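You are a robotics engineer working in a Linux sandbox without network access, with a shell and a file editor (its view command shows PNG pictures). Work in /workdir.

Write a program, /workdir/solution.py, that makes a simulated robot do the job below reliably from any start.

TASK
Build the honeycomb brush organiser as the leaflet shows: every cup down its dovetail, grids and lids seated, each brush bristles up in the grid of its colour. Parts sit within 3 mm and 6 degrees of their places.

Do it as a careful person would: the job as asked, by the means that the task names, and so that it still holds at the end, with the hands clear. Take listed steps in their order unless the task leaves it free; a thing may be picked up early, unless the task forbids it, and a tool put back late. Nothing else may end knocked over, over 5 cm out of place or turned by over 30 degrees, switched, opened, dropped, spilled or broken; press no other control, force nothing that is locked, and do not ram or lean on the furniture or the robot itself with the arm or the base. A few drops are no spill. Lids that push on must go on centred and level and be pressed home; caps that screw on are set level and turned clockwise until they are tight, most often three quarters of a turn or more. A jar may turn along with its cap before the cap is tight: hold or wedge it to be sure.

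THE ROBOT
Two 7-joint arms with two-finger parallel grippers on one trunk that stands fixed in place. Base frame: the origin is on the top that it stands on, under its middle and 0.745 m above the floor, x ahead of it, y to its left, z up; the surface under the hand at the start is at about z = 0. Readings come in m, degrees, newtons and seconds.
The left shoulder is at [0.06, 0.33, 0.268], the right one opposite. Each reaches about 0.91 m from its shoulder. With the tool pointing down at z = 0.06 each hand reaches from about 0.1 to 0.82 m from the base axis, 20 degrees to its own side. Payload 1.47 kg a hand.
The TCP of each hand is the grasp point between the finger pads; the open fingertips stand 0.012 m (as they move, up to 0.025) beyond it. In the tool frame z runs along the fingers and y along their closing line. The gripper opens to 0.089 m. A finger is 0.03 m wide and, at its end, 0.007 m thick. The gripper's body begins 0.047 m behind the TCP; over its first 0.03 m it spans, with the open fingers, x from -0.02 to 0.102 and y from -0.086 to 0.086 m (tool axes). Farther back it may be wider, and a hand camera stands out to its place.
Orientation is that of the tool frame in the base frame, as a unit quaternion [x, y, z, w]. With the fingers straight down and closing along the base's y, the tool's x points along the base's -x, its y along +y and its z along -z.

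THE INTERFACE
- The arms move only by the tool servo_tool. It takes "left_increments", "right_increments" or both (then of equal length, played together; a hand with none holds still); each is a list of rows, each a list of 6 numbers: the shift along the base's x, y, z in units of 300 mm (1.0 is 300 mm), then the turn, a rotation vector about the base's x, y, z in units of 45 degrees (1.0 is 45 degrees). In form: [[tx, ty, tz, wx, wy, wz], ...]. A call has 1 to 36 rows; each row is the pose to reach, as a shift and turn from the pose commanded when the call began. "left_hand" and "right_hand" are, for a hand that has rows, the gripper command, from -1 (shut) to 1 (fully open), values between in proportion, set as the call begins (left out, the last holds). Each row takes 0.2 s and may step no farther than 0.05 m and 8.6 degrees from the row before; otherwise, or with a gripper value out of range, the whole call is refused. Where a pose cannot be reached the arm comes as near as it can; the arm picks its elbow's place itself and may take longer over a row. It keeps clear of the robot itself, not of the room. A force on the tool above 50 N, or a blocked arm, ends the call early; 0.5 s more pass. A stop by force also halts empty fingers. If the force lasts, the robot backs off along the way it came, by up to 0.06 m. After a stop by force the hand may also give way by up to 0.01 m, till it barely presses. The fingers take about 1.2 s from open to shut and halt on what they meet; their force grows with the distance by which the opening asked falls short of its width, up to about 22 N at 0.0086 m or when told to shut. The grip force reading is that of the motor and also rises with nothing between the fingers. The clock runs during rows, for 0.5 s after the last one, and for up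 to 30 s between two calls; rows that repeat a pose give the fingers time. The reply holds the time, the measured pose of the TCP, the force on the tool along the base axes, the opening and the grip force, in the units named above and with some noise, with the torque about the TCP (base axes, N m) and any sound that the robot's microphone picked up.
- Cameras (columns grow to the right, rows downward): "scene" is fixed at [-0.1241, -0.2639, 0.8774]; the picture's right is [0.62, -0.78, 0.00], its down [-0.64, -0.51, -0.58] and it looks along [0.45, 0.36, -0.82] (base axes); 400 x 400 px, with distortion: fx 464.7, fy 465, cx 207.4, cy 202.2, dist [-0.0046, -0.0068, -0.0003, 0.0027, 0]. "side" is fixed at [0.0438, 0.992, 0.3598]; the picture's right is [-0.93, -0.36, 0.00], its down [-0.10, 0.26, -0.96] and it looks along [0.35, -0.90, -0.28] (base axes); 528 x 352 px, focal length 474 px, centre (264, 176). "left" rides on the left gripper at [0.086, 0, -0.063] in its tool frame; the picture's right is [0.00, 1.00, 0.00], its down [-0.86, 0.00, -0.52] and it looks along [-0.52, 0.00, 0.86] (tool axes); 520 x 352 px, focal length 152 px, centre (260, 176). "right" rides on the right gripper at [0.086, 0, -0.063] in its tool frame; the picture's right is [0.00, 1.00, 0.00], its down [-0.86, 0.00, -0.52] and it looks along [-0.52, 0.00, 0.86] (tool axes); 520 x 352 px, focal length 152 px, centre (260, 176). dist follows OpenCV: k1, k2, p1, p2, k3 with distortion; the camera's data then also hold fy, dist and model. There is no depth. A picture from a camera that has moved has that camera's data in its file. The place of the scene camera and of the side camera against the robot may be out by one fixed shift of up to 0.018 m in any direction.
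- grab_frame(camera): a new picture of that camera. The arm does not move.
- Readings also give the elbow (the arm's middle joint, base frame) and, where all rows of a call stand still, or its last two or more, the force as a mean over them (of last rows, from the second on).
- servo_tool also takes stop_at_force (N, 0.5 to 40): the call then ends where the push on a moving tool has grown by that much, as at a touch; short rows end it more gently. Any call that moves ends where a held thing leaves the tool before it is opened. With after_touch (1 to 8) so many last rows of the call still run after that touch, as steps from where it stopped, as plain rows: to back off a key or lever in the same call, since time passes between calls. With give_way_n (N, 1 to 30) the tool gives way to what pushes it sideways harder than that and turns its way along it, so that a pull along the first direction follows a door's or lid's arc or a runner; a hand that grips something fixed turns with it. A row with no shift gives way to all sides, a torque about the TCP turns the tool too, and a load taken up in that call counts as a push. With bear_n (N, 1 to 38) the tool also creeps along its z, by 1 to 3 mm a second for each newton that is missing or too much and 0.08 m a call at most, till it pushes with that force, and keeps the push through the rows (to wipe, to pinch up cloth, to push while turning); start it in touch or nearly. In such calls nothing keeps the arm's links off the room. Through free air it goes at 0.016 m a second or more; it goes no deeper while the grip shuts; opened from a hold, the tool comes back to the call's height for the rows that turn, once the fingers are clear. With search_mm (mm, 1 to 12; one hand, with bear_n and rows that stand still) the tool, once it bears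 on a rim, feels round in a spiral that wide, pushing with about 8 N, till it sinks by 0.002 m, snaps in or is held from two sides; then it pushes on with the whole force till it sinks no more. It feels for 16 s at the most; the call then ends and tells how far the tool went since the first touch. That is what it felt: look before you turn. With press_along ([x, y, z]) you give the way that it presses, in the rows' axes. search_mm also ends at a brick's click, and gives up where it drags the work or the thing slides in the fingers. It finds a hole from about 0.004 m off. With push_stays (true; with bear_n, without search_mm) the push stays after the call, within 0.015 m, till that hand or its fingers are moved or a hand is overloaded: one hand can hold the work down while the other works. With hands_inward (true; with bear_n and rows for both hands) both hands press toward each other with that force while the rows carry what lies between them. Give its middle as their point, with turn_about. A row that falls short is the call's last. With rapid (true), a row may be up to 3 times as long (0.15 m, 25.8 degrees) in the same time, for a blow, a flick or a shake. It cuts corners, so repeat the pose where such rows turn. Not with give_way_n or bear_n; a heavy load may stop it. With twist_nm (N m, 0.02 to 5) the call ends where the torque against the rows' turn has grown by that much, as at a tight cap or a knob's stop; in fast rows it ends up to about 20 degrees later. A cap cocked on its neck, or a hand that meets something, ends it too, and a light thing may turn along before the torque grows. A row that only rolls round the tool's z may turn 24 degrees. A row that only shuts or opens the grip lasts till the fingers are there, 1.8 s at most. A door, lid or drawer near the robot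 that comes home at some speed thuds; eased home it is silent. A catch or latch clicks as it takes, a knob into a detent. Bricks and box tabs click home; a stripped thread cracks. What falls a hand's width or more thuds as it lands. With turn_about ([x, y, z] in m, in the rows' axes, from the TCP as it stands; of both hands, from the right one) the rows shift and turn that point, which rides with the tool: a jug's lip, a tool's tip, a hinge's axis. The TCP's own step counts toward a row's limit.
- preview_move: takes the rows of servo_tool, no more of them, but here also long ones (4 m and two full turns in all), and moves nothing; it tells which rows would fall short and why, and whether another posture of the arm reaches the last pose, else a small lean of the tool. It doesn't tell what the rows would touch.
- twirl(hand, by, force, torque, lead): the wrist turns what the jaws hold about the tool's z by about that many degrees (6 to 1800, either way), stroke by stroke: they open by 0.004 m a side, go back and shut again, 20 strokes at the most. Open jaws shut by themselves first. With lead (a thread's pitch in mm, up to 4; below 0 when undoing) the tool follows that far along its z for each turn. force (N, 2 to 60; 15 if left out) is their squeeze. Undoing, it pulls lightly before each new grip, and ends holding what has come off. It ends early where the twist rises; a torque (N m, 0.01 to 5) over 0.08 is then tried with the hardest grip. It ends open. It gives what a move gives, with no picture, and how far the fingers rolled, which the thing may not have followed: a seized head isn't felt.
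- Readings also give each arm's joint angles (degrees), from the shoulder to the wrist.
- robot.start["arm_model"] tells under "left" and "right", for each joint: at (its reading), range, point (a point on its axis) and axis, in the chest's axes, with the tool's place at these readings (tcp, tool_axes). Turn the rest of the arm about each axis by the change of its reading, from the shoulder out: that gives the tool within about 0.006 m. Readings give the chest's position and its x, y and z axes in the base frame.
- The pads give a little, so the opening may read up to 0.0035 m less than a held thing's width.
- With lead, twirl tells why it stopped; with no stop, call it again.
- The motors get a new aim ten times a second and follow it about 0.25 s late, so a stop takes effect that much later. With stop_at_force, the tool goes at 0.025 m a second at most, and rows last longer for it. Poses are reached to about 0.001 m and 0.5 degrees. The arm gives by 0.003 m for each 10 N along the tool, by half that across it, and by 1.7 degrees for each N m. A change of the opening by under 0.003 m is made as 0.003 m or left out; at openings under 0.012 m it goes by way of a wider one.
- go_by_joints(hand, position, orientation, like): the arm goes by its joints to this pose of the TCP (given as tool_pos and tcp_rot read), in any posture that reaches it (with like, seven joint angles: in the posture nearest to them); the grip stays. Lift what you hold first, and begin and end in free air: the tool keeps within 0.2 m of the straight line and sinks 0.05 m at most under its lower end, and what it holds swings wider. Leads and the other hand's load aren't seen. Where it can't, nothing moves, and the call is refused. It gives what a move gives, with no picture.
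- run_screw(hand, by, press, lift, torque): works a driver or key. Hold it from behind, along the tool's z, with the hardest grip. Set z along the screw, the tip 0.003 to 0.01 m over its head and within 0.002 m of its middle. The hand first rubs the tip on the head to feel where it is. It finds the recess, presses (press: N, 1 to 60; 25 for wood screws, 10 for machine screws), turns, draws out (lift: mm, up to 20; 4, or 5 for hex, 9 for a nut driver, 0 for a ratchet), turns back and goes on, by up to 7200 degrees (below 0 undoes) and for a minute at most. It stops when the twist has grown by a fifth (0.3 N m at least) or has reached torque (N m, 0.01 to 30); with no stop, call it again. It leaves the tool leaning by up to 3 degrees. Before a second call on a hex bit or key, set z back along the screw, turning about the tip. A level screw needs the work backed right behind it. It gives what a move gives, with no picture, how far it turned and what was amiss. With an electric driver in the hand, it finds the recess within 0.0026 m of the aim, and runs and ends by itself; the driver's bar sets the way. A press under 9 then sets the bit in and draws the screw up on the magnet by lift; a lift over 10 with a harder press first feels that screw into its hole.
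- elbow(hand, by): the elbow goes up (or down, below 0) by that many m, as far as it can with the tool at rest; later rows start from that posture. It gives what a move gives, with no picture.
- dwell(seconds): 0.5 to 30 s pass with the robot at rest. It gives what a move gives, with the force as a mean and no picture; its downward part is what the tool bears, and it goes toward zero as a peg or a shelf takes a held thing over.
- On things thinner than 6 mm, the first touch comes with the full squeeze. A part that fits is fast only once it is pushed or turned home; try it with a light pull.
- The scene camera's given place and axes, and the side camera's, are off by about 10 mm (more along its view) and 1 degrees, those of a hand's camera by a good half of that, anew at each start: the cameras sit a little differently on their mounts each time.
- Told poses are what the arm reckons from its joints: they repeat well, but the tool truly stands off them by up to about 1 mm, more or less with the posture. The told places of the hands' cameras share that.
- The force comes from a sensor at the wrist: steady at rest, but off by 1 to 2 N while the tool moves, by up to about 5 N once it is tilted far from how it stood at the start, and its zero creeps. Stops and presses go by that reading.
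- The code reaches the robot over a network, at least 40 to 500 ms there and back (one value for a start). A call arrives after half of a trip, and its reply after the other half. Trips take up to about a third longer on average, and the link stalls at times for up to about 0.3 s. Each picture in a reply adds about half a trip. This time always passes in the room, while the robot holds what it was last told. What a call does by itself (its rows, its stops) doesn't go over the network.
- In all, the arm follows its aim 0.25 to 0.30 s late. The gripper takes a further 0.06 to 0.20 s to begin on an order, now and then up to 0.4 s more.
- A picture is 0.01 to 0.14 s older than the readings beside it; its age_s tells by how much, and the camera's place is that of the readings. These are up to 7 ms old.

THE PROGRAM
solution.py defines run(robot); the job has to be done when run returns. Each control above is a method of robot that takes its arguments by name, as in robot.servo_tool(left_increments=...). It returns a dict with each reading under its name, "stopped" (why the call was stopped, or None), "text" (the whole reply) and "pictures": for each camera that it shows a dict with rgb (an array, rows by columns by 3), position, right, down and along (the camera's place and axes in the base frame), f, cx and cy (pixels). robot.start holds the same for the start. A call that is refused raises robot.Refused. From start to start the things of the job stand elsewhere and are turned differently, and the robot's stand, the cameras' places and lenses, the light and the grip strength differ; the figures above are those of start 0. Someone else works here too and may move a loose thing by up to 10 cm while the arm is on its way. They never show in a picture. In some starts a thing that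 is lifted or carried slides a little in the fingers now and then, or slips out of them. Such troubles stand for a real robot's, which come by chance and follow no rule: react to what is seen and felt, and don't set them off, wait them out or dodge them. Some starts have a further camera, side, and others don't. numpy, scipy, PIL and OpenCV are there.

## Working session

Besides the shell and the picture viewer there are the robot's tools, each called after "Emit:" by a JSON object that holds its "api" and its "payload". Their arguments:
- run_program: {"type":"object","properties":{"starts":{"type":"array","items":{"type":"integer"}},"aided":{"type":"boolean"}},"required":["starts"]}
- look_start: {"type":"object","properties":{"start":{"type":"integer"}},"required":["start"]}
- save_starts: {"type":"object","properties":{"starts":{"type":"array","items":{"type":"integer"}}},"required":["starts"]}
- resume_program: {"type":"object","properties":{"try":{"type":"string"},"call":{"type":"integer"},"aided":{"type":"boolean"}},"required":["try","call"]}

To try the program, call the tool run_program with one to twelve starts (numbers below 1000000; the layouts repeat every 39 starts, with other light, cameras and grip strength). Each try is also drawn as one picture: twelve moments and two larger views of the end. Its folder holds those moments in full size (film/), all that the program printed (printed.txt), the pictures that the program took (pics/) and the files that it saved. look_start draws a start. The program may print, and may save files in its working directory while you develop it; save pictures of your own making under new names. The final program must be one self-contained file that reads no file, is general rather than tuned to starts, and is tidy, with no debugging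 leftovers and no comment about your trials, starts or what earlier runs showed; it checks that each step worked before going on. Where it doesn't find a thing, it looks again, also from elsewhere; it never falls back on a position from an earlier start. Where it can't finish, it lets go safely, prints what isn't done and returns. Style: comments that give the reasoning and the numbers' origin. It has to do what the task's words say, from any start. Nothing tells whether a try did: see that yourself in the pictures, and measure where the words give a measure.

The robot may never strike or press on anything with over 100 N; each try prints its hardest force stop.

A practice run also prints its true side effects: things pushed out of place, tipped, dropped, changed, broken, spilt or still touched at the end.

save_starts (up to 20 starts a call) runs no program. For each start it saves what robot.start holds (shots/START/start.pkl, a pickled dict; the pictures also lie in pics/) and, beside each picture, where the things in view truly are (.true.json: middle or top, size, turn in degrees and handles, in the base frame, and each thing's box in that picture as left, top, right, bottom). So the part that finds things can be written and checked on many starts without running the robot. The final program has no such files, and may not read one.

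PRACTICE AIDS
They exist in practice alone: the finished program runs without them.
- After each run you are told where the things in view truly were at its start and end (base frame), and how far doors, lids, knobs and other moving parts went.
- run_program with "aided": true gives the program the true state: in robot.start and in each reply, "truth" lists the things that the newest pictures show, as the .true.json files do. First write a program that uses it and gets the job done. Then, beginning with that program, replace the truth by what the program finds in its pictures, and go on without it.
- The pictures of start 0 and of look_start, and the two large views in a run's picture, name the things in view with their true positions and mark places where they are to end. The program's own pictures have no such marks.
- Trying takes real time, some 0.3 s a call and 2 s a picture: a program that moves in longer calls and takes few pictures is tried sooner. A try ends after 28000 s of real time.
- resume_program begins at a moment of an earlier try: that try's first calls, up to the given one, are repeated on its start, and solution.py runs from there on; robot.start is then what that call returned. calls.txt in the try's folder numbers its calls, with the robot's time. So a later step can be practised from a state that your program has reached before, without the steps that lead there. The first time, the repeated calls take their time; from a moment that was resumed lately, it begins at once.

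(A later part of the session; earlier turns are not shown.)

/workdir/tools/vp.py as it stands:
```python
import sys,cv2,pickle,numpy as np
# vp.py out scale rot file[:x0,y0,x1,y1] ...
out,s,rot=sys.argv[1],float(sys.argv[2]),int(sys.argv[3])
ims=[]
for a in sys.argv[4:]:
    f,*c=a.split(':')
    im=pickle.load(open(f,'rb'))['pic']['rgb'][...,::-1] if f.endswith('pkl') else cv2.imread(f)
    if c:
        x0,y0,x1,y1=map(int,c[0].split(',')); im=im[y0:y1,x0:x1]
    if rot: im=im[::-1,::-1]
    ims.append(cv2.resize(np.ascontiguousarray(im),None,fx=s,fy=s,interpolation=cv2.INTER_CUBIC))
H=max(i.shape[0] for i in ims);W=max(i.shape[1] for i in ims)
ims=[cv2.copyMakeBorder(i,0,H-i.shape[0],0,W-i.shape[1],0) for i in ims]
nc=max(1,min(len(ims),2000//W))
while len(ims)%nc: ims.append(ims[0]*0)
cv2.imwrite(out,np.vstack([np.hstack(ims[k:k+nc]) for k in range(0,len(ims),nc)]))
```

```bash
cd /workdir; R=runs/004_start2; head -34 $R/printed.txt | cut -c1-700; ls $R; python3 tools/vp.py v/b.png 1.9 0 $R/014_pre.pkl $R/016_held.pkl $R/018_cupside.pkl $R/022_cupbot.pkl $R/019_cupside.pkl $R/024_hover.pkl
```

```text
{'stopped': None, 'text': "left hand would fall short: row 1, 2, 3 (row 1: the arm would meet the robot's body; short by 0.047 m and 0.0 degrees; no clear posture reaches the last pose from here; it does with the tool turned by [0.0, 15.0, 0.0] degrees about the base axes)", 'left hand would fall short': "row 1, 2, 3 (row 1: the arm would meet the robot's body; short by 0.047 m and 0.0 degrees; no clear posture reaches the last pose from here; it does with the tool turned by [0.0, 15.0, 0.0] degrees about the base axes)", 'truth': [{'name': 'honeycomb stand', 'centre': [0.28, 0.212, 0.036], 'size': [0.18, 0.18, 0.072], 'yaw': 173.0, 'tilt': 0, 'foot_top_z': [0.0, 0.072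]}, {'name': 'tall hexa
move r [ 0.2998 -0.2504  0.3   ] err [-0.2 -0.4  0. ] [-0.  -0.3  0. ]  F [-0.1, 0.0, 0.1] gap 0.0889 0.0 t 3.2 [ 32 -47  -9 142  -7  84 -64] 
move l [0.2972 0.222  0.1221] err [-0.1  0.   0.1] [-0.3  0.1 -0.3]  F [0.0, 0.1, 0.2] gap 0.0889 0.0 t 5.1 [  32  -35   -8  166   -6   48 -121] 
move l [0.2802 0.2575 0.1422] err [0.2 0.5 0.2] [-0.1 -0.2 -0. ]  F [0.1, 0.1, 0.0] gap 0.0889 0.1 t 7.9 [ 17 -46   2 169   2  57 -73] 
move l [0.2195 0.2467 0.1218] err [ 0.1 -0.3 -0.2] [-0.  -0.1 -0.1]  F [0.0, 0.1, 0.3] gap 0.0889 0.0 t 10.6 [ 12 -66  20 178  19  67 -17] 
move l [0.263  0.2019 0.1418] err [ 0.3 -0.1 -0.2] [0.1 0.  0. ]  F [0.0, 0.2, -0.2] gap 0.0889 0.0 t 13.4 [ -4 -52  38 166  32  64  36] 
move l [0.2803 0.1666 0.122 ] err [ 0.3 -0.4  0. ] [ 0.2 -0.  -0.2]  F [-0.1, 0.1, 0.1] gap 0.0889 0.1 t 16.2 [-18 -51  56 160  46  63  90] 
move l [0.2799 0.192  0.1225] err [-0.1  0.   0.5] [ 0.   0.  -0.2]  F [-0.5, 1.2, 0.1] gap 0.0889 0.1 t 18.2 [-27 -54  72 152  31  70 102] 
move l [0.2794 0.1922 0.1426] err [-0.6  0.2  0.6] [ 0.1 -0.2  0.1]  F [0.9, -1.1, -0.1] gap 0.0889 0.0 t 20.8 [-16 -51  30 170  54  67  69] 
move l [0.3003 0.5003 0.2509] err [0.3 0.3 0.9] [-0.2  0.   0. ]  F [0.1, 0.2, 0.0] gap 0.0889 0.1 t 23.4 [-46 -37   9 145   6  71  49] 
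move r [0.2694 0.2295 0.1215] err [-0.6  0.2 -0.5] [ 0.1 -0.1 -0.1]  F [-0.1, -0.2, 0.0] gap 0.0889 0.0 t 28.0 [ 46  34  29  93 -18  58 141] 
move r [0.235  0.2121 0.1422] err [-0.   0.1  0.2] [-0.1 -0.2 -0.2]  F [0.2, -0.1, 0.1] gap 0.0889 0.1 t 30.8 [ 38  30  41  99 -22  59  87] 
move r [0.2449 0.1517 0.1223] err [-0.1  0.3  0.3] [-0.1  0.1  0. ]  F [-0.1, -0.1, 0.1] gap 0.0889 0.1 t 33.5 [ 19  26  55 114 -26  53  28] 
move r [0.2904 0.1946 0.1427] err [ 0.4 -0.1  0.7] [ 0.2 -0.1  0.3]  F [-0.1, -0.2, 0.0] gap 0.0889 0.0 t 36.3 [ 19  40  61  97 -38  66 -30] 
move r [0.3253 0.212  0.1223] err [0.3 0.  0.3] [0.  0.  0.1]  F [-0.2, -0.3, -0.1] gap 0.0889 0.2 t 39.0 [ 19  52  65  88 -49  72 -89] 
move r [0.3002 0.212  0.1228] err [0.2 0.  0.8] [ 0.2 -0.   0.1]  F [0.1, -0.3, 0.2] gap 0.0889 0.0 t 41.0 [ 18  64  69  77 -34  81 -99] 
move r [0.3001 0.2119 0.1423] err [ 0.1 -0.1  0.3] [-0.1  0.  -0. ]  F [-0.2, 0.0, 0.2] gap 0.0889 0.0 t 43.6 [ 27  39  59 100 -64  70 -70] 
move r [ 0.2495 -0.1004  0.2502] err [-0.5 -0.4  0.2] [-0.  -0.  -0.2]  F [-0.1, 0.0, 0.1] gap 0.0889 0.1 t 52.6 [-11 -55  45 142  35  84 105] 
move l [0.2937 0.3833 0.1597] err [-0.3  0.3 -0.3] [ 0.2  0.1 -0.1]  F [0.2, 0.3, 0.1] gap 0.076 0.0 t 54.3 [-34 -48  21 165  18  62  58] 
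move l [0.2935 0.3826 0.1018] err [-0.5 -0.4 -0.2] [ 0.2  0.2 -0.1]  F [0.1, 0.1, 0.2] gap 0.076 0.1 t 55.9 [-33 -40  25 171  21  48  58] 
move l [0.2941 0.3828 0.1023] err [ 0.1 -0.2  0.3] [0.1 0.1 0. ]  F [0.0, 0.1, 0.2] gap 0.0511 23.5 t 58.4 [-33 -40  25 171  21  48  58] 
move l [0.2938 0.3834 0.2197] err [-0.2  0.4 -0.3] [0.1 0.1 0. ]  F [0.1, 0.3, -0.5] gap 0.0511 23.7 t 60.0 [-35 -51  19 156  15  74  58] 
   TRUE tall hexagon cup [0.293, 0.383, 0.173] -64.0 1
   TRUE tall hexagon cup [0.398, 0.371, 0.054] -147.0 0
move r [0.3302 0.1108 0.2561] err [ 0.2 -0.3  0.8] [-0.1  0.1 -0. ]  F [-0.3, -0.2, 0.3] gap 0.0889 0.0 t 63.1 [ -8 -15  52 142 108  51  55] 
move l [0.33   0.1495 0.2703] err [ 0.  -0.5  0.3] [ 0.1 -0.1 -0.2]  F [0.0, 0.0, -0.5] gap 0.0511 23.8 t 69.9 [ 30 -30   3 138   2  72 -88] 
move l [0.3292 0.1474 0.2785] err [-0.8 -2.6  8.5] [  2.9  -5.8 -28.3] stopped in row 11 (left hand): the force on the tool passed its limit at 50 N (the readings are from after the stop) (hand on the other arm); the commanded pose is now the measured one F [19.1, 4.9, 1.8] gap 0.0511 22.6 t 73.0 [ 18 -35  16 140   5  70 -29] ['stops so far: 1, the hardest at 50 N', 'stopped in row 11 (left hand): the force on the tool passed its limit at 50 N (the readings are from after the stop) (hand on the other arm); the commanded pose is now the measured one']
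move l [0.3232 0.1491 0.2658] err [-6.8 -0.9 -4.2] [-0.   0.6 -1.2]  F [-1.7, 4.5, -0.2] gap 0.0511 23.2 t 76.5 [ -2 -36  29 138  17  75  46] ['stops so far: 1, the hardest at 50 N']
move l [0.3276 0.1487 0.2642] err [-2.4 -1.3 -5.8] [ 0.3 -1.9  0.4]  F [12.9, -3.4, -9.0] gap 0.0511 23.3 t 83.6 [  28  -21  -22  140   38   82 -124] ['stops so far: 1, the hardest at 50 N']
move l [0.3236 0.1475 0.2864] err [-6.4 -2.5 -3.6] [ 0.3 -0.2 -1.4]  F [0.0, 0.1, -0.6] gap 0.0511 23.3 t 86.0 [ 24 -32   9 136   4  75 -91] ['stops so far: 1, the hardest at 50 N']
move r [ 0.2752 -0.105   0.2586] err [25.2 -5.   8.6] [ 1.   3.9 -7.9]  F [-0.2, -0.4, 0.2] gap 0.0889 0.1 t 88.5 [-16 -48  44 138  34  85 110] ['stops so far: 1, the hardest at 50 N']
move l [0.3049 0.2516 0.1799] err [-6.7 -2.3 -4.1] [ 0.1 -0.4 -1.3]  F [0.2, 0.2, -0.5] gap 0.0511 23.5 t 90.4 [  27  -43   -8  160   -7   62 -134] ['stops so far: 1, the hardest at 50 N']
move l [0.3048 0.2524 0.1657] err [-6.8 -1.5 -4.3] [ 0.1 -0.4 -1.2]  F [0.1, 0.2, -0.2] gap 0.0511 23.4 t 91.8 [  27  -42   -9  162   -7   59 -134] ['stops so far: 1, the hardest at 50 N']
move l [0.3052 0.2521 0.1655] err [-6.4 -1.8 67.5] [ 0.1 -0.3 -1.3] stopped in row 2 (left hand): the force on the tool changed by as much as was asked; the commanded pose now lies on the row's line, as far along as the tool got F [-0.2, 0.4, 0.4] gap 0.0511 23.2 t 93.2 [  27  -42   -9  162   -7   59 -134] ['stops so far: 1, the hardest at 50 N', "stopped in row 2 (left hand): the force on the tool changed by as much as was asked; the commanded pose now lies on the row's line, as far along as the tool got"]
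000_calleft.pkl
001_calleft.pkl
002_calleft.pkl
003_calleft.pkl
004_calleft.pkl
005_calleft.pkl
006_calleft.pkl
007_calright.pkl
008_calright.pkl
009_calright.pkl
010_calright.pkl
011_calright.pkl
012_calright.pkl
013_calright.pkl
014_pre.pkl
015_at.pkl
016_held.pkl
017_held.pkl
018_cupside.pkl
019_cupside.pkl
020_cupside.pkl
021_held.pkl
022_cupbot.pkl
023_hover.pkl
024_hover.pkl
025_ins.pkl
calls.txt
film
film.png
pics
printed.txt
solution.py
```

View /workdir/v/b.png

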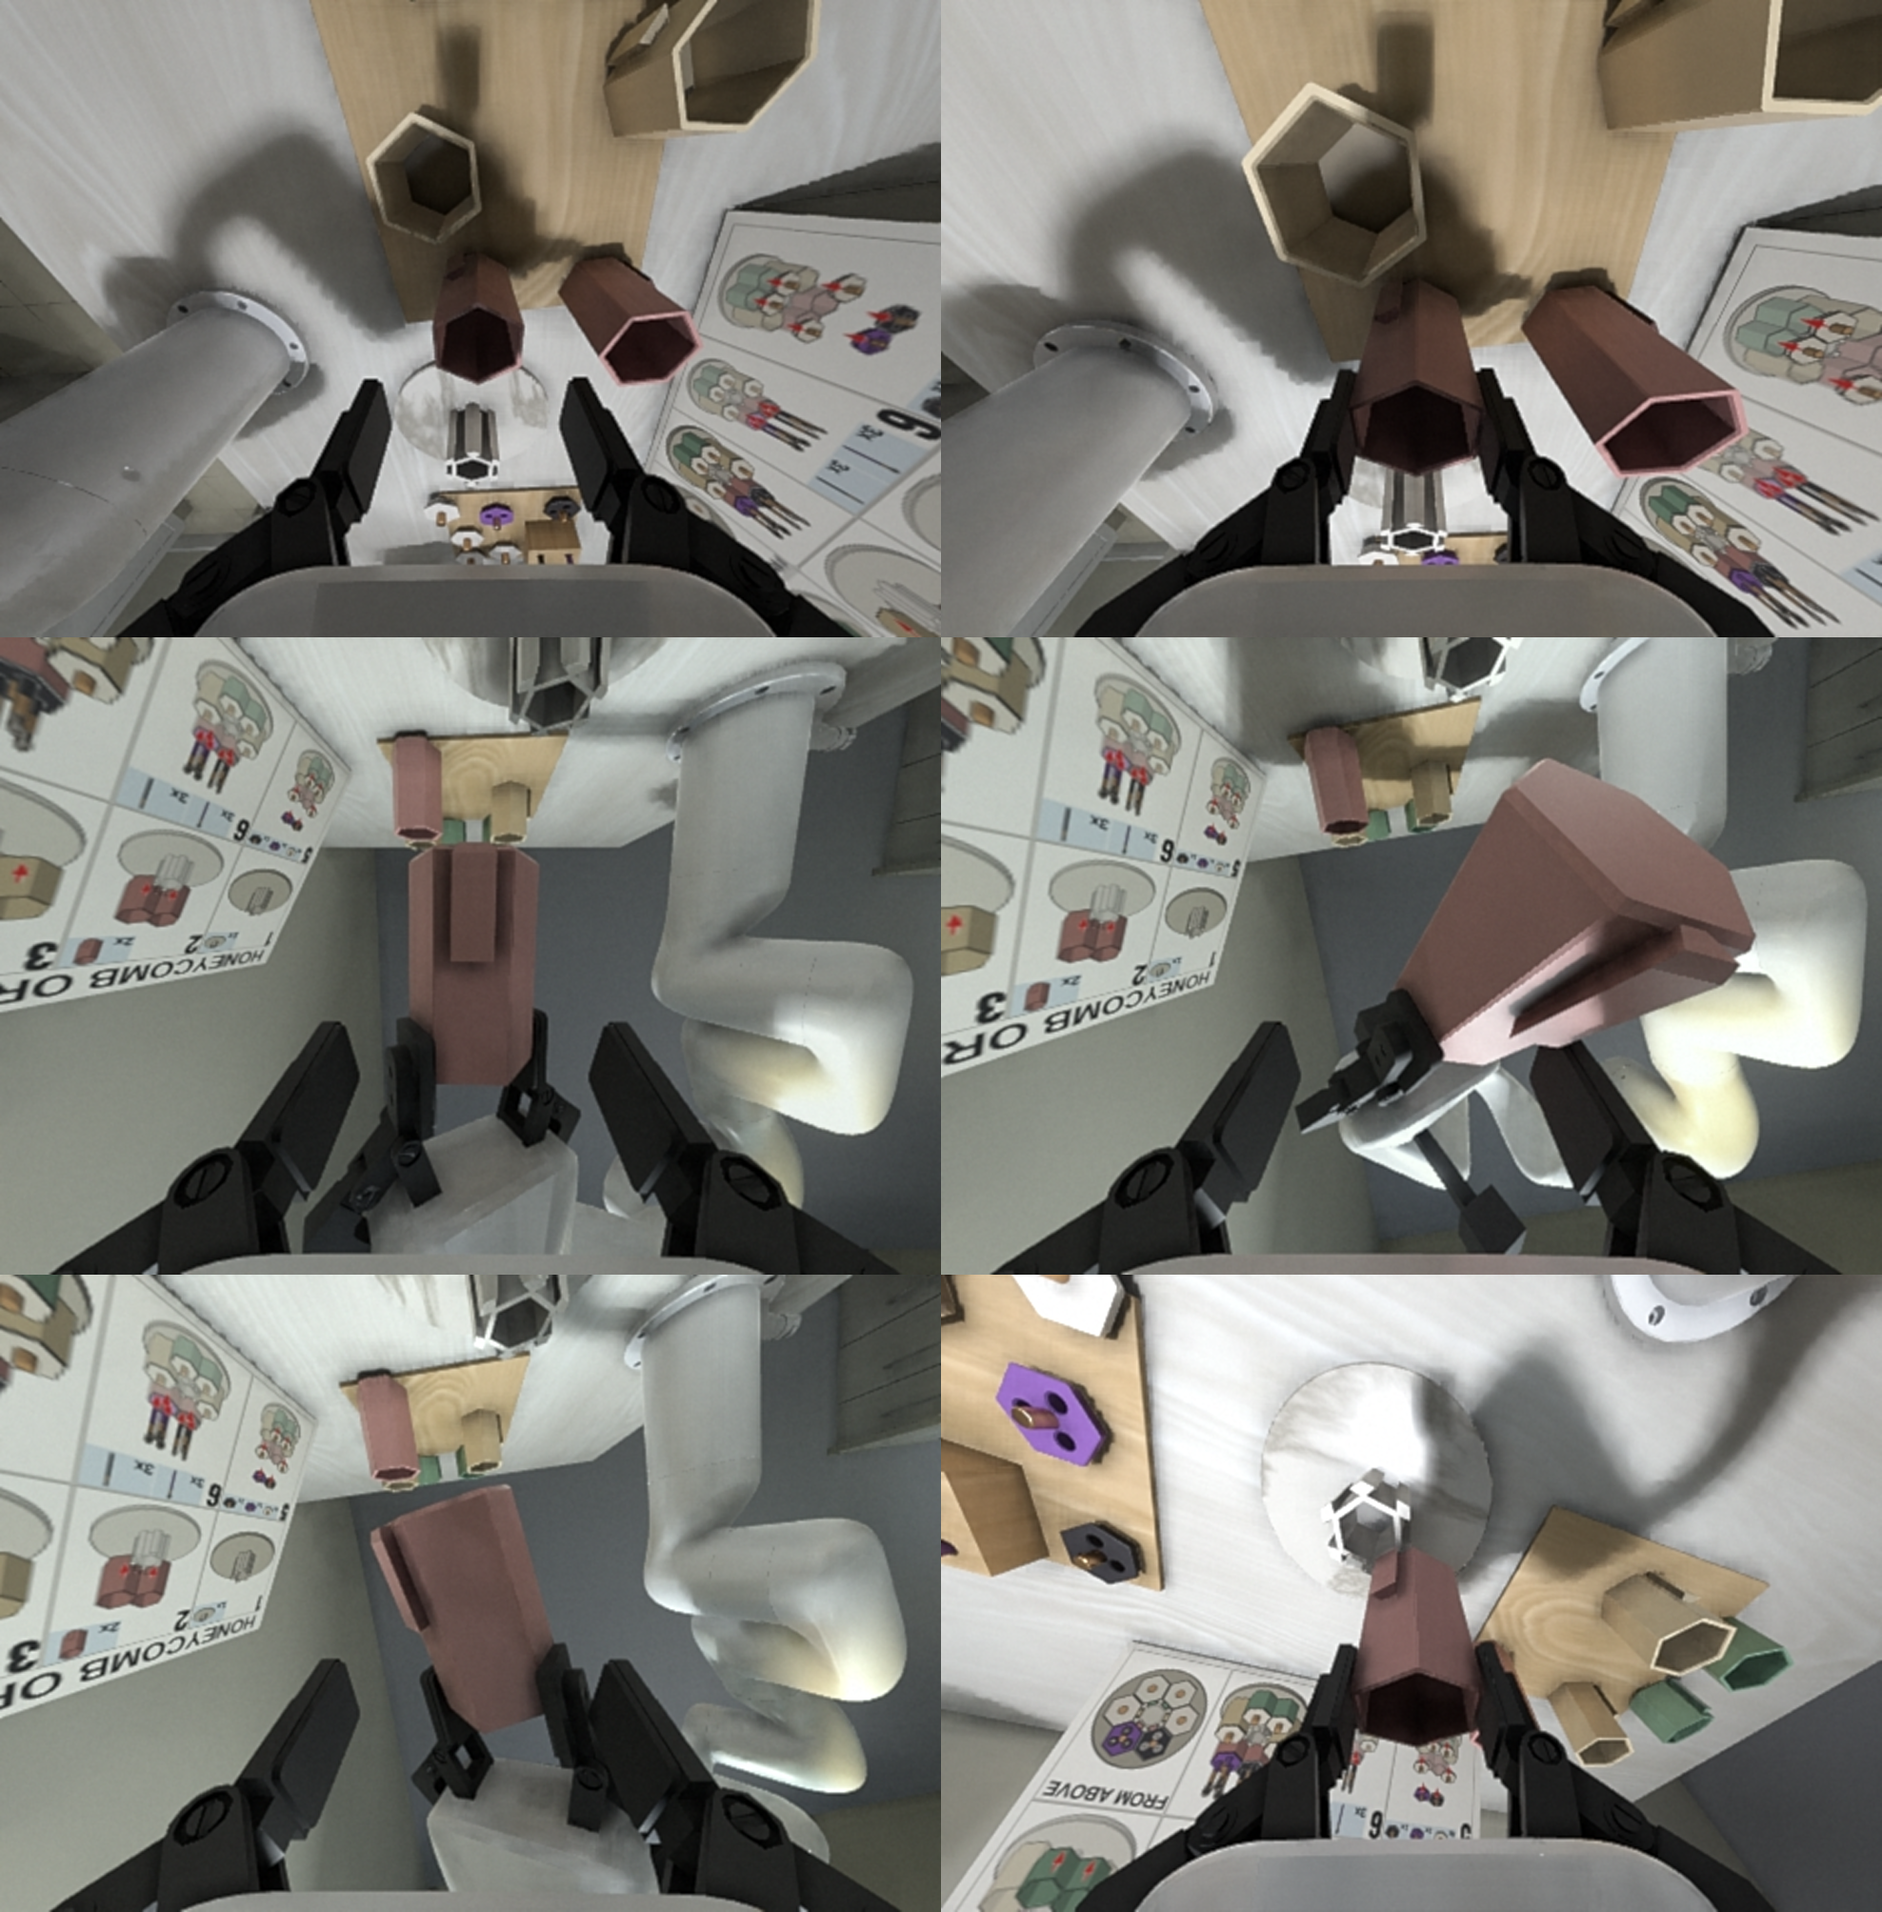

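```bash
mkdir -p /workdir/src; cd /workdir; cat > src/a_geometry.py <<'E'
import itertools

import cv2
import numpy as np
from scipy import ndimage
from scipy.spatial.transform import Rotation

# ----------------------------------------------------------------------------
# Poses: 4 x 4 matrices, lengths in metres, angles in degrees.
# ----------------------------------------------------------------------------
UP = np.array([0.0, 0.0, 1.0])


def wrap(angle, period=360.0):
    return (angle + period / 2) % period - period / 2


def unit(vector):
    return np.asarray(vector, float) / max(np.linalg.norm(vector), 1e-12)


def heading(angle):
    return np.array([np.cos(np.radians(angle)), np.sin(np.radians(angle)), 0.0])


def bearing(vector):
    return np.degrees(np.arctan2(vector[1], vector[0]))


def angle_between(a, b):
    return np.degrees(np.arccos(np.clip(unit(a) @ unit(b), -1, 1)))


def rotation(rotvec):
    return cv2.Rodrigues(np.radians(np.asarray(rotvec, float)))[0]


def rotvec_of(matrix):
    return Rotation.from_matrix(matrix[:3, :3]).as_rotvec(degrees=True)


def pose(place=(0, 0, 0), turn=None):
    matrix = np.eye(4)
    matrix[:3, 3] = place
    if turn is not None:
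        matrix[:3, :3] = turn
    return matrix


def shift(x=0.0, y=0.0, z=0.0):
    return pose((x, y, z))


def spin(x=0.0, y=0.0, z=0.0):
    return pose(turn=rotation((x, y, z)))


def nudge(six):
    """A small motion: three shifts in millimetres, then a rotation vector."""
    return pose(np.asarray(six[:3]) / 1000, rotation(six[3:6]))


def inverse(matrix):
    return pose(-matrix[:3, :3].T @ matrix[:3, 3], matrix[:3, :3].T)


def apply(matrix, points):
    return np.asarray(points) @ matrix[:3, :3].T + matrix[:3, 3]


def gap_between(a, b):
    """Distance and angle from one pose to another."""
    cosine = (np.trace(a[:3, :3].T @ b[:3, :3]) - 1) / 2
    return np.linalg.norm(a[:3, 3] - b[:3, 3]), np.degrees(np.arccos(np.clip(cosine, -1, 1)))


def turn_onto(a, b):
    """The shortest rotation that takes direction a to direction b."""
    axis = np.cross(a, b)
    if np.linalg.norm(axis) < 1e-9:
        axis = np.cross(a, [0.6, 0.8, 0.0] if abs(unit(a)[2]) > 0.5 else UP)
    return rotation(unit(axis) * angle_between(a, b))


def tilt_of(matrix):
    return angle_between(matrix[:3, 2], UP)


def yaw_of(matrix):
    """The heading of a thing's x axis once the thing is stood upright."""
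    return bearing(turn_onto(matrix[:3, 2], UP) @ matrix[:3, 0])


def upright(place, yaw):
    return pose(place, rotation((0, 0, yaw)))
E
cat > tools/eng.py <<'E'
# offline measuring bench
import sys,pickle,glob,time
exec(open('/workdir/src/a_geometry.py').read())
def hexagon(ap):
    return np.array([heading(30+60*k)[:2] for k in range(6)])*ap/np.cos(np.pi/6)
def circle(r,n=24,c=(0,0)):
    return np.array([heading(360*k/n)[:2] for k in range(n)])*r+c
def rot2(poly,a): return np.asarray(poly)@rotation((0,0,a))[:2,:2].T
class Shape:
    def __init__(s): s.E=[];s.S=[];s.C=[]
    def line(s,a,b,n,w=1):
        a=np.array(a,float);b=np.array(b,float)
        for t in (np.arange(n)+1)/(n+1) if n<3 else np.linspace(.12,.88,n): s.E.append(np.r_[a+(b-a)*t,unit(b-a),w])
    def ring(s,poly,z,n,w=1):
        for a,b in zip(poly,np.roll(poly,-1,0)): s.line([*a,z],[*b,z],n,w)
    def circ(s,r,z,n,c=(0,0),w=1):
        for k in range(n):
            h=heading(360*k/n); s.E.append(np.r_[h*r+[c[0],c[1],z],heading(360*k/n+90),w])
    def posts(s,poly,z0,z1,n,w=1):
        for a in poly: s.line([*a,z0],[*a,z1],n,w)
    def solid(s,poly,z0,z1):
        poly=np.asarray(poly,float); P=[[0,0,1,-z1],[0,0,-1,z0]]; c=poly.mean(0)
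        for a,b in zip(poly,np.roll(poly,-1,0)):
            n=unit([b[1]-a[1],a[0]-b[0]]); n*=np.sign(n@(a-c)); P.append([*n,0,-n@a])
        s.S.append(P)
    def done(s):
        s.E=np.array(s.E); m=max(map(len,s.S)); s.S=np.array([p+[p[0]]*(m-len(p)) for p in s.S],float); s.S[...,3]+=1e-4
        return s
    def hides(s,eye,pts):
        a=s.S[...,:3]@eye+s.S[...,3]; b=np.einsum('nk,spk->nsp',pts,s.S[...,:3])+s.S[...,3]
        with np.errstate(all='ignore'): t=a/(a-b)
        enter=np.where(a>0,np.where(b>0,9,t),0).max(2); leave=np.where((a<=0)&(b>0),t,1).min(2)
        return (enter<leave).any(1)
    def samples(s,eye):
        E=[s.E]
        for (r0,z0,r1,z1,n,w) in s.C:
            for sg in(1,-1):
                for t in np.linspace(.1,.9,n):
                    r=r0+(r1-r0)*t
                    a=bearing(eye)+sg*np.degrees(np.arccos(min(1,r/np.hypot(*eye[:2]))))
                    E.append(np.r_[heading(a)*r+[0,0,z0+(z1-z0)*t],unit(heading(a)*(r1-r0)+UP*(z1-z0)),w][None])
        return np.vstack(E)
MOUNT=pose((0.086,0,-0.063),Rotation.from_matrix(np.array([[0,1,0],[-0.8555,0,-0.5178],[-0.5178,0,0.8555]]).T).as_matrix())
class View:
    def __init__(s,f):
        d=pickle.load(open(f,'rb')); p=d['pic']; s.d=d; s.hand=d['cam']; s.rgb=p['rgb']; s.name=f
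        s.told=pose(p['position'],Rotation.from_matrix(np.array([p['right'],p['down'],p['along']]).T).as_matrix())
        s.f=p['f']; s.c=np.array([p['cx'],p['cy']])-.5
        s.im=cv2.GaussianBlur(np.log(s.rgb.astype(np.float32)+25),(0,0),.6)
        st=d['state']; s.tool=pose(st[s.hand+'_tool_pos'],Rotation.from_quat(st[s.hand+'_tcp_rot']).as_matrix()); s.gap=st[s.hand+'_finger_gap']
        s.lin=cv2.GaussianBlur(s.rgb.astype(np.float32),(0,0),.6)
    def proj(s,P): return P[...,:2]/np.maximum(P[...,2:],1e-3)*s.f+s.c
    def match(s,E,T,R):
        P=apply(T,E[:,:3]); u=s.proj(P); t=s.proj(P+E[:,3:6]@T[:3,:3].T*1e-3)-u; L=np.linalg.norm(t,axis=1); t/=L[:,None]+1e-9; n=t[:,::-1]*[1,-1]
        o=np.arange(-R-1,R+1.01,.25)
        pr=0
        for k in(-1,0,1):
            g=(u+k*t)[:,None]+n[:,None]*o[:,None]
            pr=pr+cv2.remap(s.lin,g[...,0].astype('f4'),g[...,1].astype('f4'),cv2.INTER_CUBIC,borderMode=cv2.BORDER_REPLICATE)/3
        G=np.linalg.norm(pr[:,4:]-pr[:,:-4],axis=2); o=o[2:-2]
        pk=(G[:,1:-1]>=G[:,:-2])&(G[:,1:-1]>G[:,2:])
        sub=o[1:-1]+.125*(G[:,2:]-G[:,:-2])/np.maximum(2*G[:,1:-1]-G[:,:-2]-G[:,2:],1e-6)
        G=G[:,1:-1]; st=pk*G**2/(G**2+10**2)*np.exp(-.5*(o[1:-1]/(R*.5))**2)
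        j=st.argmax(1); i=np.arange(len(u))
        ok=(u[:,0]>3)&(u[:,0]<516)&(u[:,1]>3)&(u[:,1]<290)&(P[:,2]>.01)&(L>.15)
        return n,(u*n).sum(1)+np.where(pk[i,j],sub[i,j],0),st[i,j]*ok*E[:,6]
def solve(terms,x0,prior,Rs=(6,4,3,2,2,1.5,1.5),verbose=False):
    """terms(x)->list of (view,shape,cam_from_model)"""
    x=np.array(x0,float)
    for R in Rs:
        M=[]
        for v,sh,T in terms(x):
            eye=inverse(T)[:3,3]; E=sh.samples(eye); vis=~sh.hides(eye,E[:,:3]); n,d,w=v.match(E[vis],T,R); M.append((vis,n,d,w,eye))
        def res(x): return np.concatenate([(v.proj(apply(T,sh.samples(m[4])[m[0],:3]))*m[1]).sum(1)-m[2] for (v,sh,T),m in zip(terms(x),M)])
        w0=np.concatenate([m[3] for m in M]); r=res(x)
        J=np.array([(res(x+.01*e)-r)/.01 for e in np.eye(len(x))]).T
        dx=np.zeros(len(x)); Pm=np.diag(1/np.array(prior,float)**2)*.25
        for k in range(6):
            w=w0/(1+((r+J@dx)/(R*.2))**2)
            H=J.T@(J*w[:,None])+Pm; dx=-np.linalg.solve(H,J.T@(w*r)+Pm@(x-x0))
        x+=dx
    rr=r+J@dx
    if verbose: print('rms',np.sqrt((w*rr**2).sum()/w.sum()).round(3),'wsum',w.sum().round(),len(w))
    return x
def draw(items,out,sc=4,pad=25,cols=None):
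    ims=[]
    for v,lst in items:
        im=cv2.resize(v.rgb[...,::-1],None,fx=sc,fy=sc,interpolation=cv2.INTER_CUBIC); UU=[]
        for sh,T in lst:
            eye=inverse(T)[:3,3]; E=sh.samples(eye); E=E[~sh.hides(eye,E[:,:3])]
            u=v.proj(apply(T,E[:,:3])); UU.append(u)
            for q in (u+.5)*sc-.5: cv2.circle(im,tuple(np.round(np.clip(q,-9999,9999)*4).astype(int)),4,(0,255,255),-1,cv2.LINE_AA,2)
        u=np.vstack(UU); lo=np.clip(u.min(0)-pad,0,None).astype(int)*sc; hi=(u.max(0)+pad).astype(int)*sc
        ims.append(im[lo[1]:hi[1],lo[0]:hi[0]])
    H=max(i.shape[0] for i in ims);W=max(i.shape[1] for i in ims)
    ims=[cv2.copyMakeBorder(i,0,H-i.shape[0],0,W-i.shape[1],0) for i in ims]
    nc=cols or max(1,min(len(ims),2000//W))
    while len(ims)%nc: ims.append(ims[0]*0)
    cv2.imwrite(out,np.vstack([np.hstack(ims[k:k+nc]) for k in range(0,len(ims),nc)]))
import functools
@functools.lru_cache(64)
def hub(A=25.5,F=19.7,I=16.5,m=7.5,w=10.8,P=12,Rp=90,top=72):
    A,F,I,m,w,P,Rp,top=np.array([A,F,I,m,w,P,Rp,top])/1000
    s=Shape(); c=A*np.tan(np.pi/6)
    s.ring(hexagon(I),top,6); s.ring(hexagon(I),P,3,.3); s.circ(Rp,P,60,w=.5)
    s.solid(circle(Rp*1.0,12),0,P)
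    for k in range(6):
        r=lambda p:rot2(p,60*k)
        q=r([(A,-c),(A,-m),(F,-w),(F,w),(A,m),(A,c)])
        for a,b,n in zip(q,q[1:],(2,2,6,2,2)): s.line([*a,top],[*b,top],n)
        s.posts(q[[1,4]],P,top,5,.5)
        s.solid(r([(I,-F*.577),(F,-F*.577),(F,F*.577),(I,F*.577)]),P,top)
        s.solid(np.vstack([r([(F,w),(A,m),(A,c)]),rot2([(A,-m),(F,-w)],60*k+60)]),P,top)
    return s.done()
np.set_printoptions(precision=2,suppress=True,linewidth=170)
E
cat > tools/m1.py <<'E'
exec(open('/workdir/tools/eng.py').read())
V=[View(f) for f in sorted(glob.glob('runs/004_start2/*cal*.pkl'))]
for v in V[:3]: print(inverse(v.tool)@v.told)
S=upright((.28,.212,0),173)
# per view coarse search then 6dof
res=[]
for v in V:
    best=None
    T0=inverse(v.told)@S
    H=hub(); eye=inverse(T0)[:3,3]; E=H.samples(eye); E=E[~H.hides(eye,E[:,:3])]
    for dx in range(-10,11,2):
      for dy in range(-10,11,2):
        T=T0@nudge([dx,dy,0,0,0,0]); sc=v.match(E,T,2)[2].sum()
        if best is None or sc>best[0]: best=(sc,T)
    T0=best[1]
    x=solve(lambda x:[(v,H,T0@shift(z=.072)@nudge(x)@shift(z=-.072))],np.zeros(6),[10,10,10,1,1,3],verbose=True)
    T=T0@shift(z=.072)@nudge(x)@shift(z=-.072); res.append(T)
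    C=inverse(v.told)@S@inverse(T); print(v.hand,C[:3,3]*1000,rotvec_of(C))
pickle.dump(res,open('v/res.pkl','wb'))
draw([(v,[(H,T)]) for v,T in zip(V,res)][4:10],'v/a.png',3,5)
E
time python3 tools/m1.py
```

```text
[[ 0.   -0.85 -0.52  0.09]
 [ 1.    0.    0.   -0.  ]
 [ 0.   -0.52  0.85 -0.06]
 [ 0.    0.    0.    1.  ]]
[[-0.   -0.86 -0.52  0.09]
 [ 1.   -0.    0.   -0.  ]
 [-0.   -0.52  0.86 -0.06]
 [ 0.    0.    0.    1.  ]]
[[ 0.   -0.86 -0.52  0.09]
 [ 1.    0.   -0.   -0.  ]
 [ 0.   -0.52  0.86 -0.06]
 [ 0.    0.    0.    1.  ]]
rms 0.237 wsum 73.0 212
left [-1.5  -4.01 -9.21] [-0.07  0.14 -0.23]
rms 0.268 wsum 69.0 220
left [-1.48 -3.18 -8.78] [0.21 0.22 0.03]
rms 0.254 wsum 63.0 219
left [ 1.21 -3.91 -8.54] [-0.07 -0.84 -0.01]
rms 0.239 wsum 73.0 214
left [ -0.22  -3.79 -11.92] [ 0.1  -0.28  0.96]
rms 0.252 wsum 64.0 219
left [-1.6  -3.25 -9.09] [ 0.15  0.57 -0.67]
rms 0.236 wsum 72.0 224
left [-1.09 -3.98 -7.48] [-0.02  0.11  0.29]
rms 0.227 wsum 69.0 197
left [ 0.63 -3.72 -9.23] [-0.01 -0.53  0.45]
rms 0.238 wsum 68.0 219
right [0.98 2.28 4.32] [ 0.88 -1.02  1.14]
rms 0.277 wsum 62.0 219
right [-0.17  5.2   5.2 ] [ 2.23 -0.53 -0.25]
rms 0.254 wsum 58.0 238
right [-0.95  1.17  5.09] [ 0.38 -0.04  0.16]
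rms 0.232 wsum 67.0 215
right [-0.69  3.25  3.14] [ 1.47 -0.1   0.02]
rms 0.296 wsum 54.0 215
right [-0.61  3.18  5.23] [ 1.36  0.08 -0.72]
rms 0.266 wsum 62.0 221
right [0.71 2.23 5.5 ] [ 1.02 -0.5   1.32]
rms 0.225 wsum 69.0 208
right [1.42 2.35 4.61] [ 1.04 -1.02  0.03]
real	0m2.074s
user	0m2.054s
sys	0m0.175s
```

View /workdir/v/a.png

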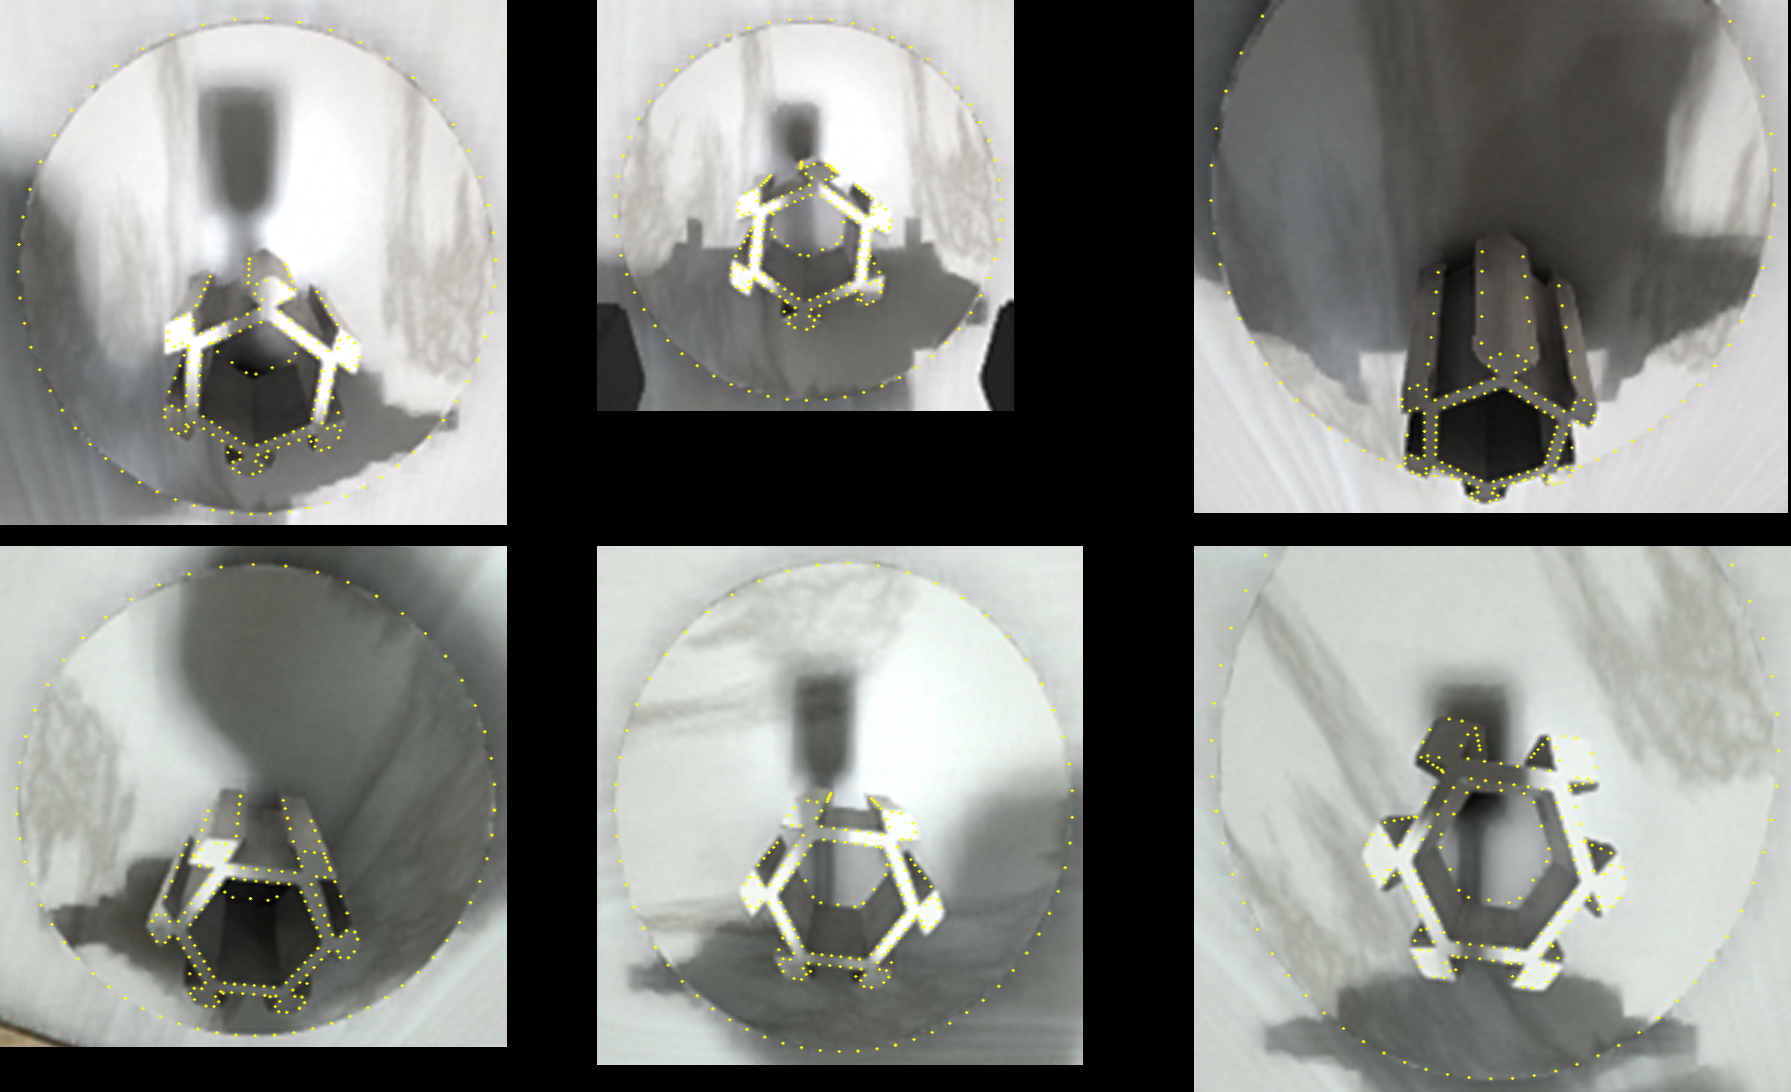

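```bash
cd /workdir; cat > tools/m2.py <<'E'
exec(open('/workdir/tools/eng.py').read())
V=[View(f) for f in sorted(glob.glob('runs/004_start2/*cal*.pkl'))]
S=upright((.28,.212,0),173)
g0=np.array([25.5,19.7,16.5,7.5,10.8,12])
def cam(v,x,i,free):
    c=x[0:6] if v.hand=='left' else x[6:12]
    e=x[21+3*i:24+3*i] if free else np.zeros(3)
    return shift(*e/1000)@v.told@nudge(c)
def mk(free):
  def terms(x):
    H=hub(*(g0+x[15:21])); T=S@nudge([x[12],x[13],0,0,0,x[14]])
    return [(v,H,inverse(cam(v,x,i,free))@T) for i,v in enumerate(V)]
  return terms
x0=np.zeros(21); x0[:12]=[-1,-3.7,-9,0,0,0,0,2.5,5,1,-.4,.3]
pr=[10,10,10,1,1,1]*2+[3,3,2]+[2]*6
x=solve(mk(0),x0,pr,Rs=(3,2,2,1.5,1.5,1.5),verbose=True); print(x[:6],x[6:12],x[12:15],g0+x[15:21])
x1=np.r_[x,np.zeros(3*len(V))]
x=solve(mk(1),x1,pr+[.3]*3*len(V),Rs=(2,1.5,1.5,1.5),verbose=True); print(x[:6],x[6:12],x[12:15],g0+x[15:21]); print(x[21:].reshape(-1,3))
for c in(x[:6],x[6:12]): print('tool frame',MOUNT[:3,:3]@c[:3])
np.save('v/cal2.npy',x)
T=mk(1)(x); draw([(v,[(H,t)]) for v,H,t in T][2:14:2],'v/a.png',6,-40)
E
time python3 tools/m2.py
```

```text
rms 0.218 wsum 1130.0 3019
[-0.29 -3.1  -8.25  0.31 -0.25  0.49] [-0.47  3.09  5.87  1.4  -0.23 -0.11] [0.08 0.15 0.38] [25.76 19.88 16.3   6.02 10.22  9.95]
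rms 0.178 wsum 1314.0 3019
[-0.52 -3.32 -8.33  0.22 -0.16  0.54] [-0.57  2.98  5.79  1.35 -0.18 -0.15] [0.09 0.17 0.41] [25.77 19.88 16.3   6.16 10.11 10.08]
[[-0.03 -0.33  0.02]
 [ 0.23 -0.05 -0.2 ]
 [-0.08 -0.1   0.06]
 [ 0.19 -0.2   0.08]
 [ 0.02 -0.15  0.01]
 [ 0.1  -0.06 -0.18]
 [-0.01  0.06  0.15]
 [-0.05  0.26  0.2 ]
 [ 0.03  0.29 -0.03]
 [ 0.01 -0.16  0.13]
 [-0.09  0.16 -0.12]
 [ 0.01  0.04 -0.16]
 [ 0.06  0.01 -0.25]
 [-0.39  0.24  0.02]]
tool frame [ 7.15 -0.52 -5.4 ]
tool frame [-5.54 -0.57  3.41]
real	0m1.272s
user	0m2.042s
sys	0m0.187s
```

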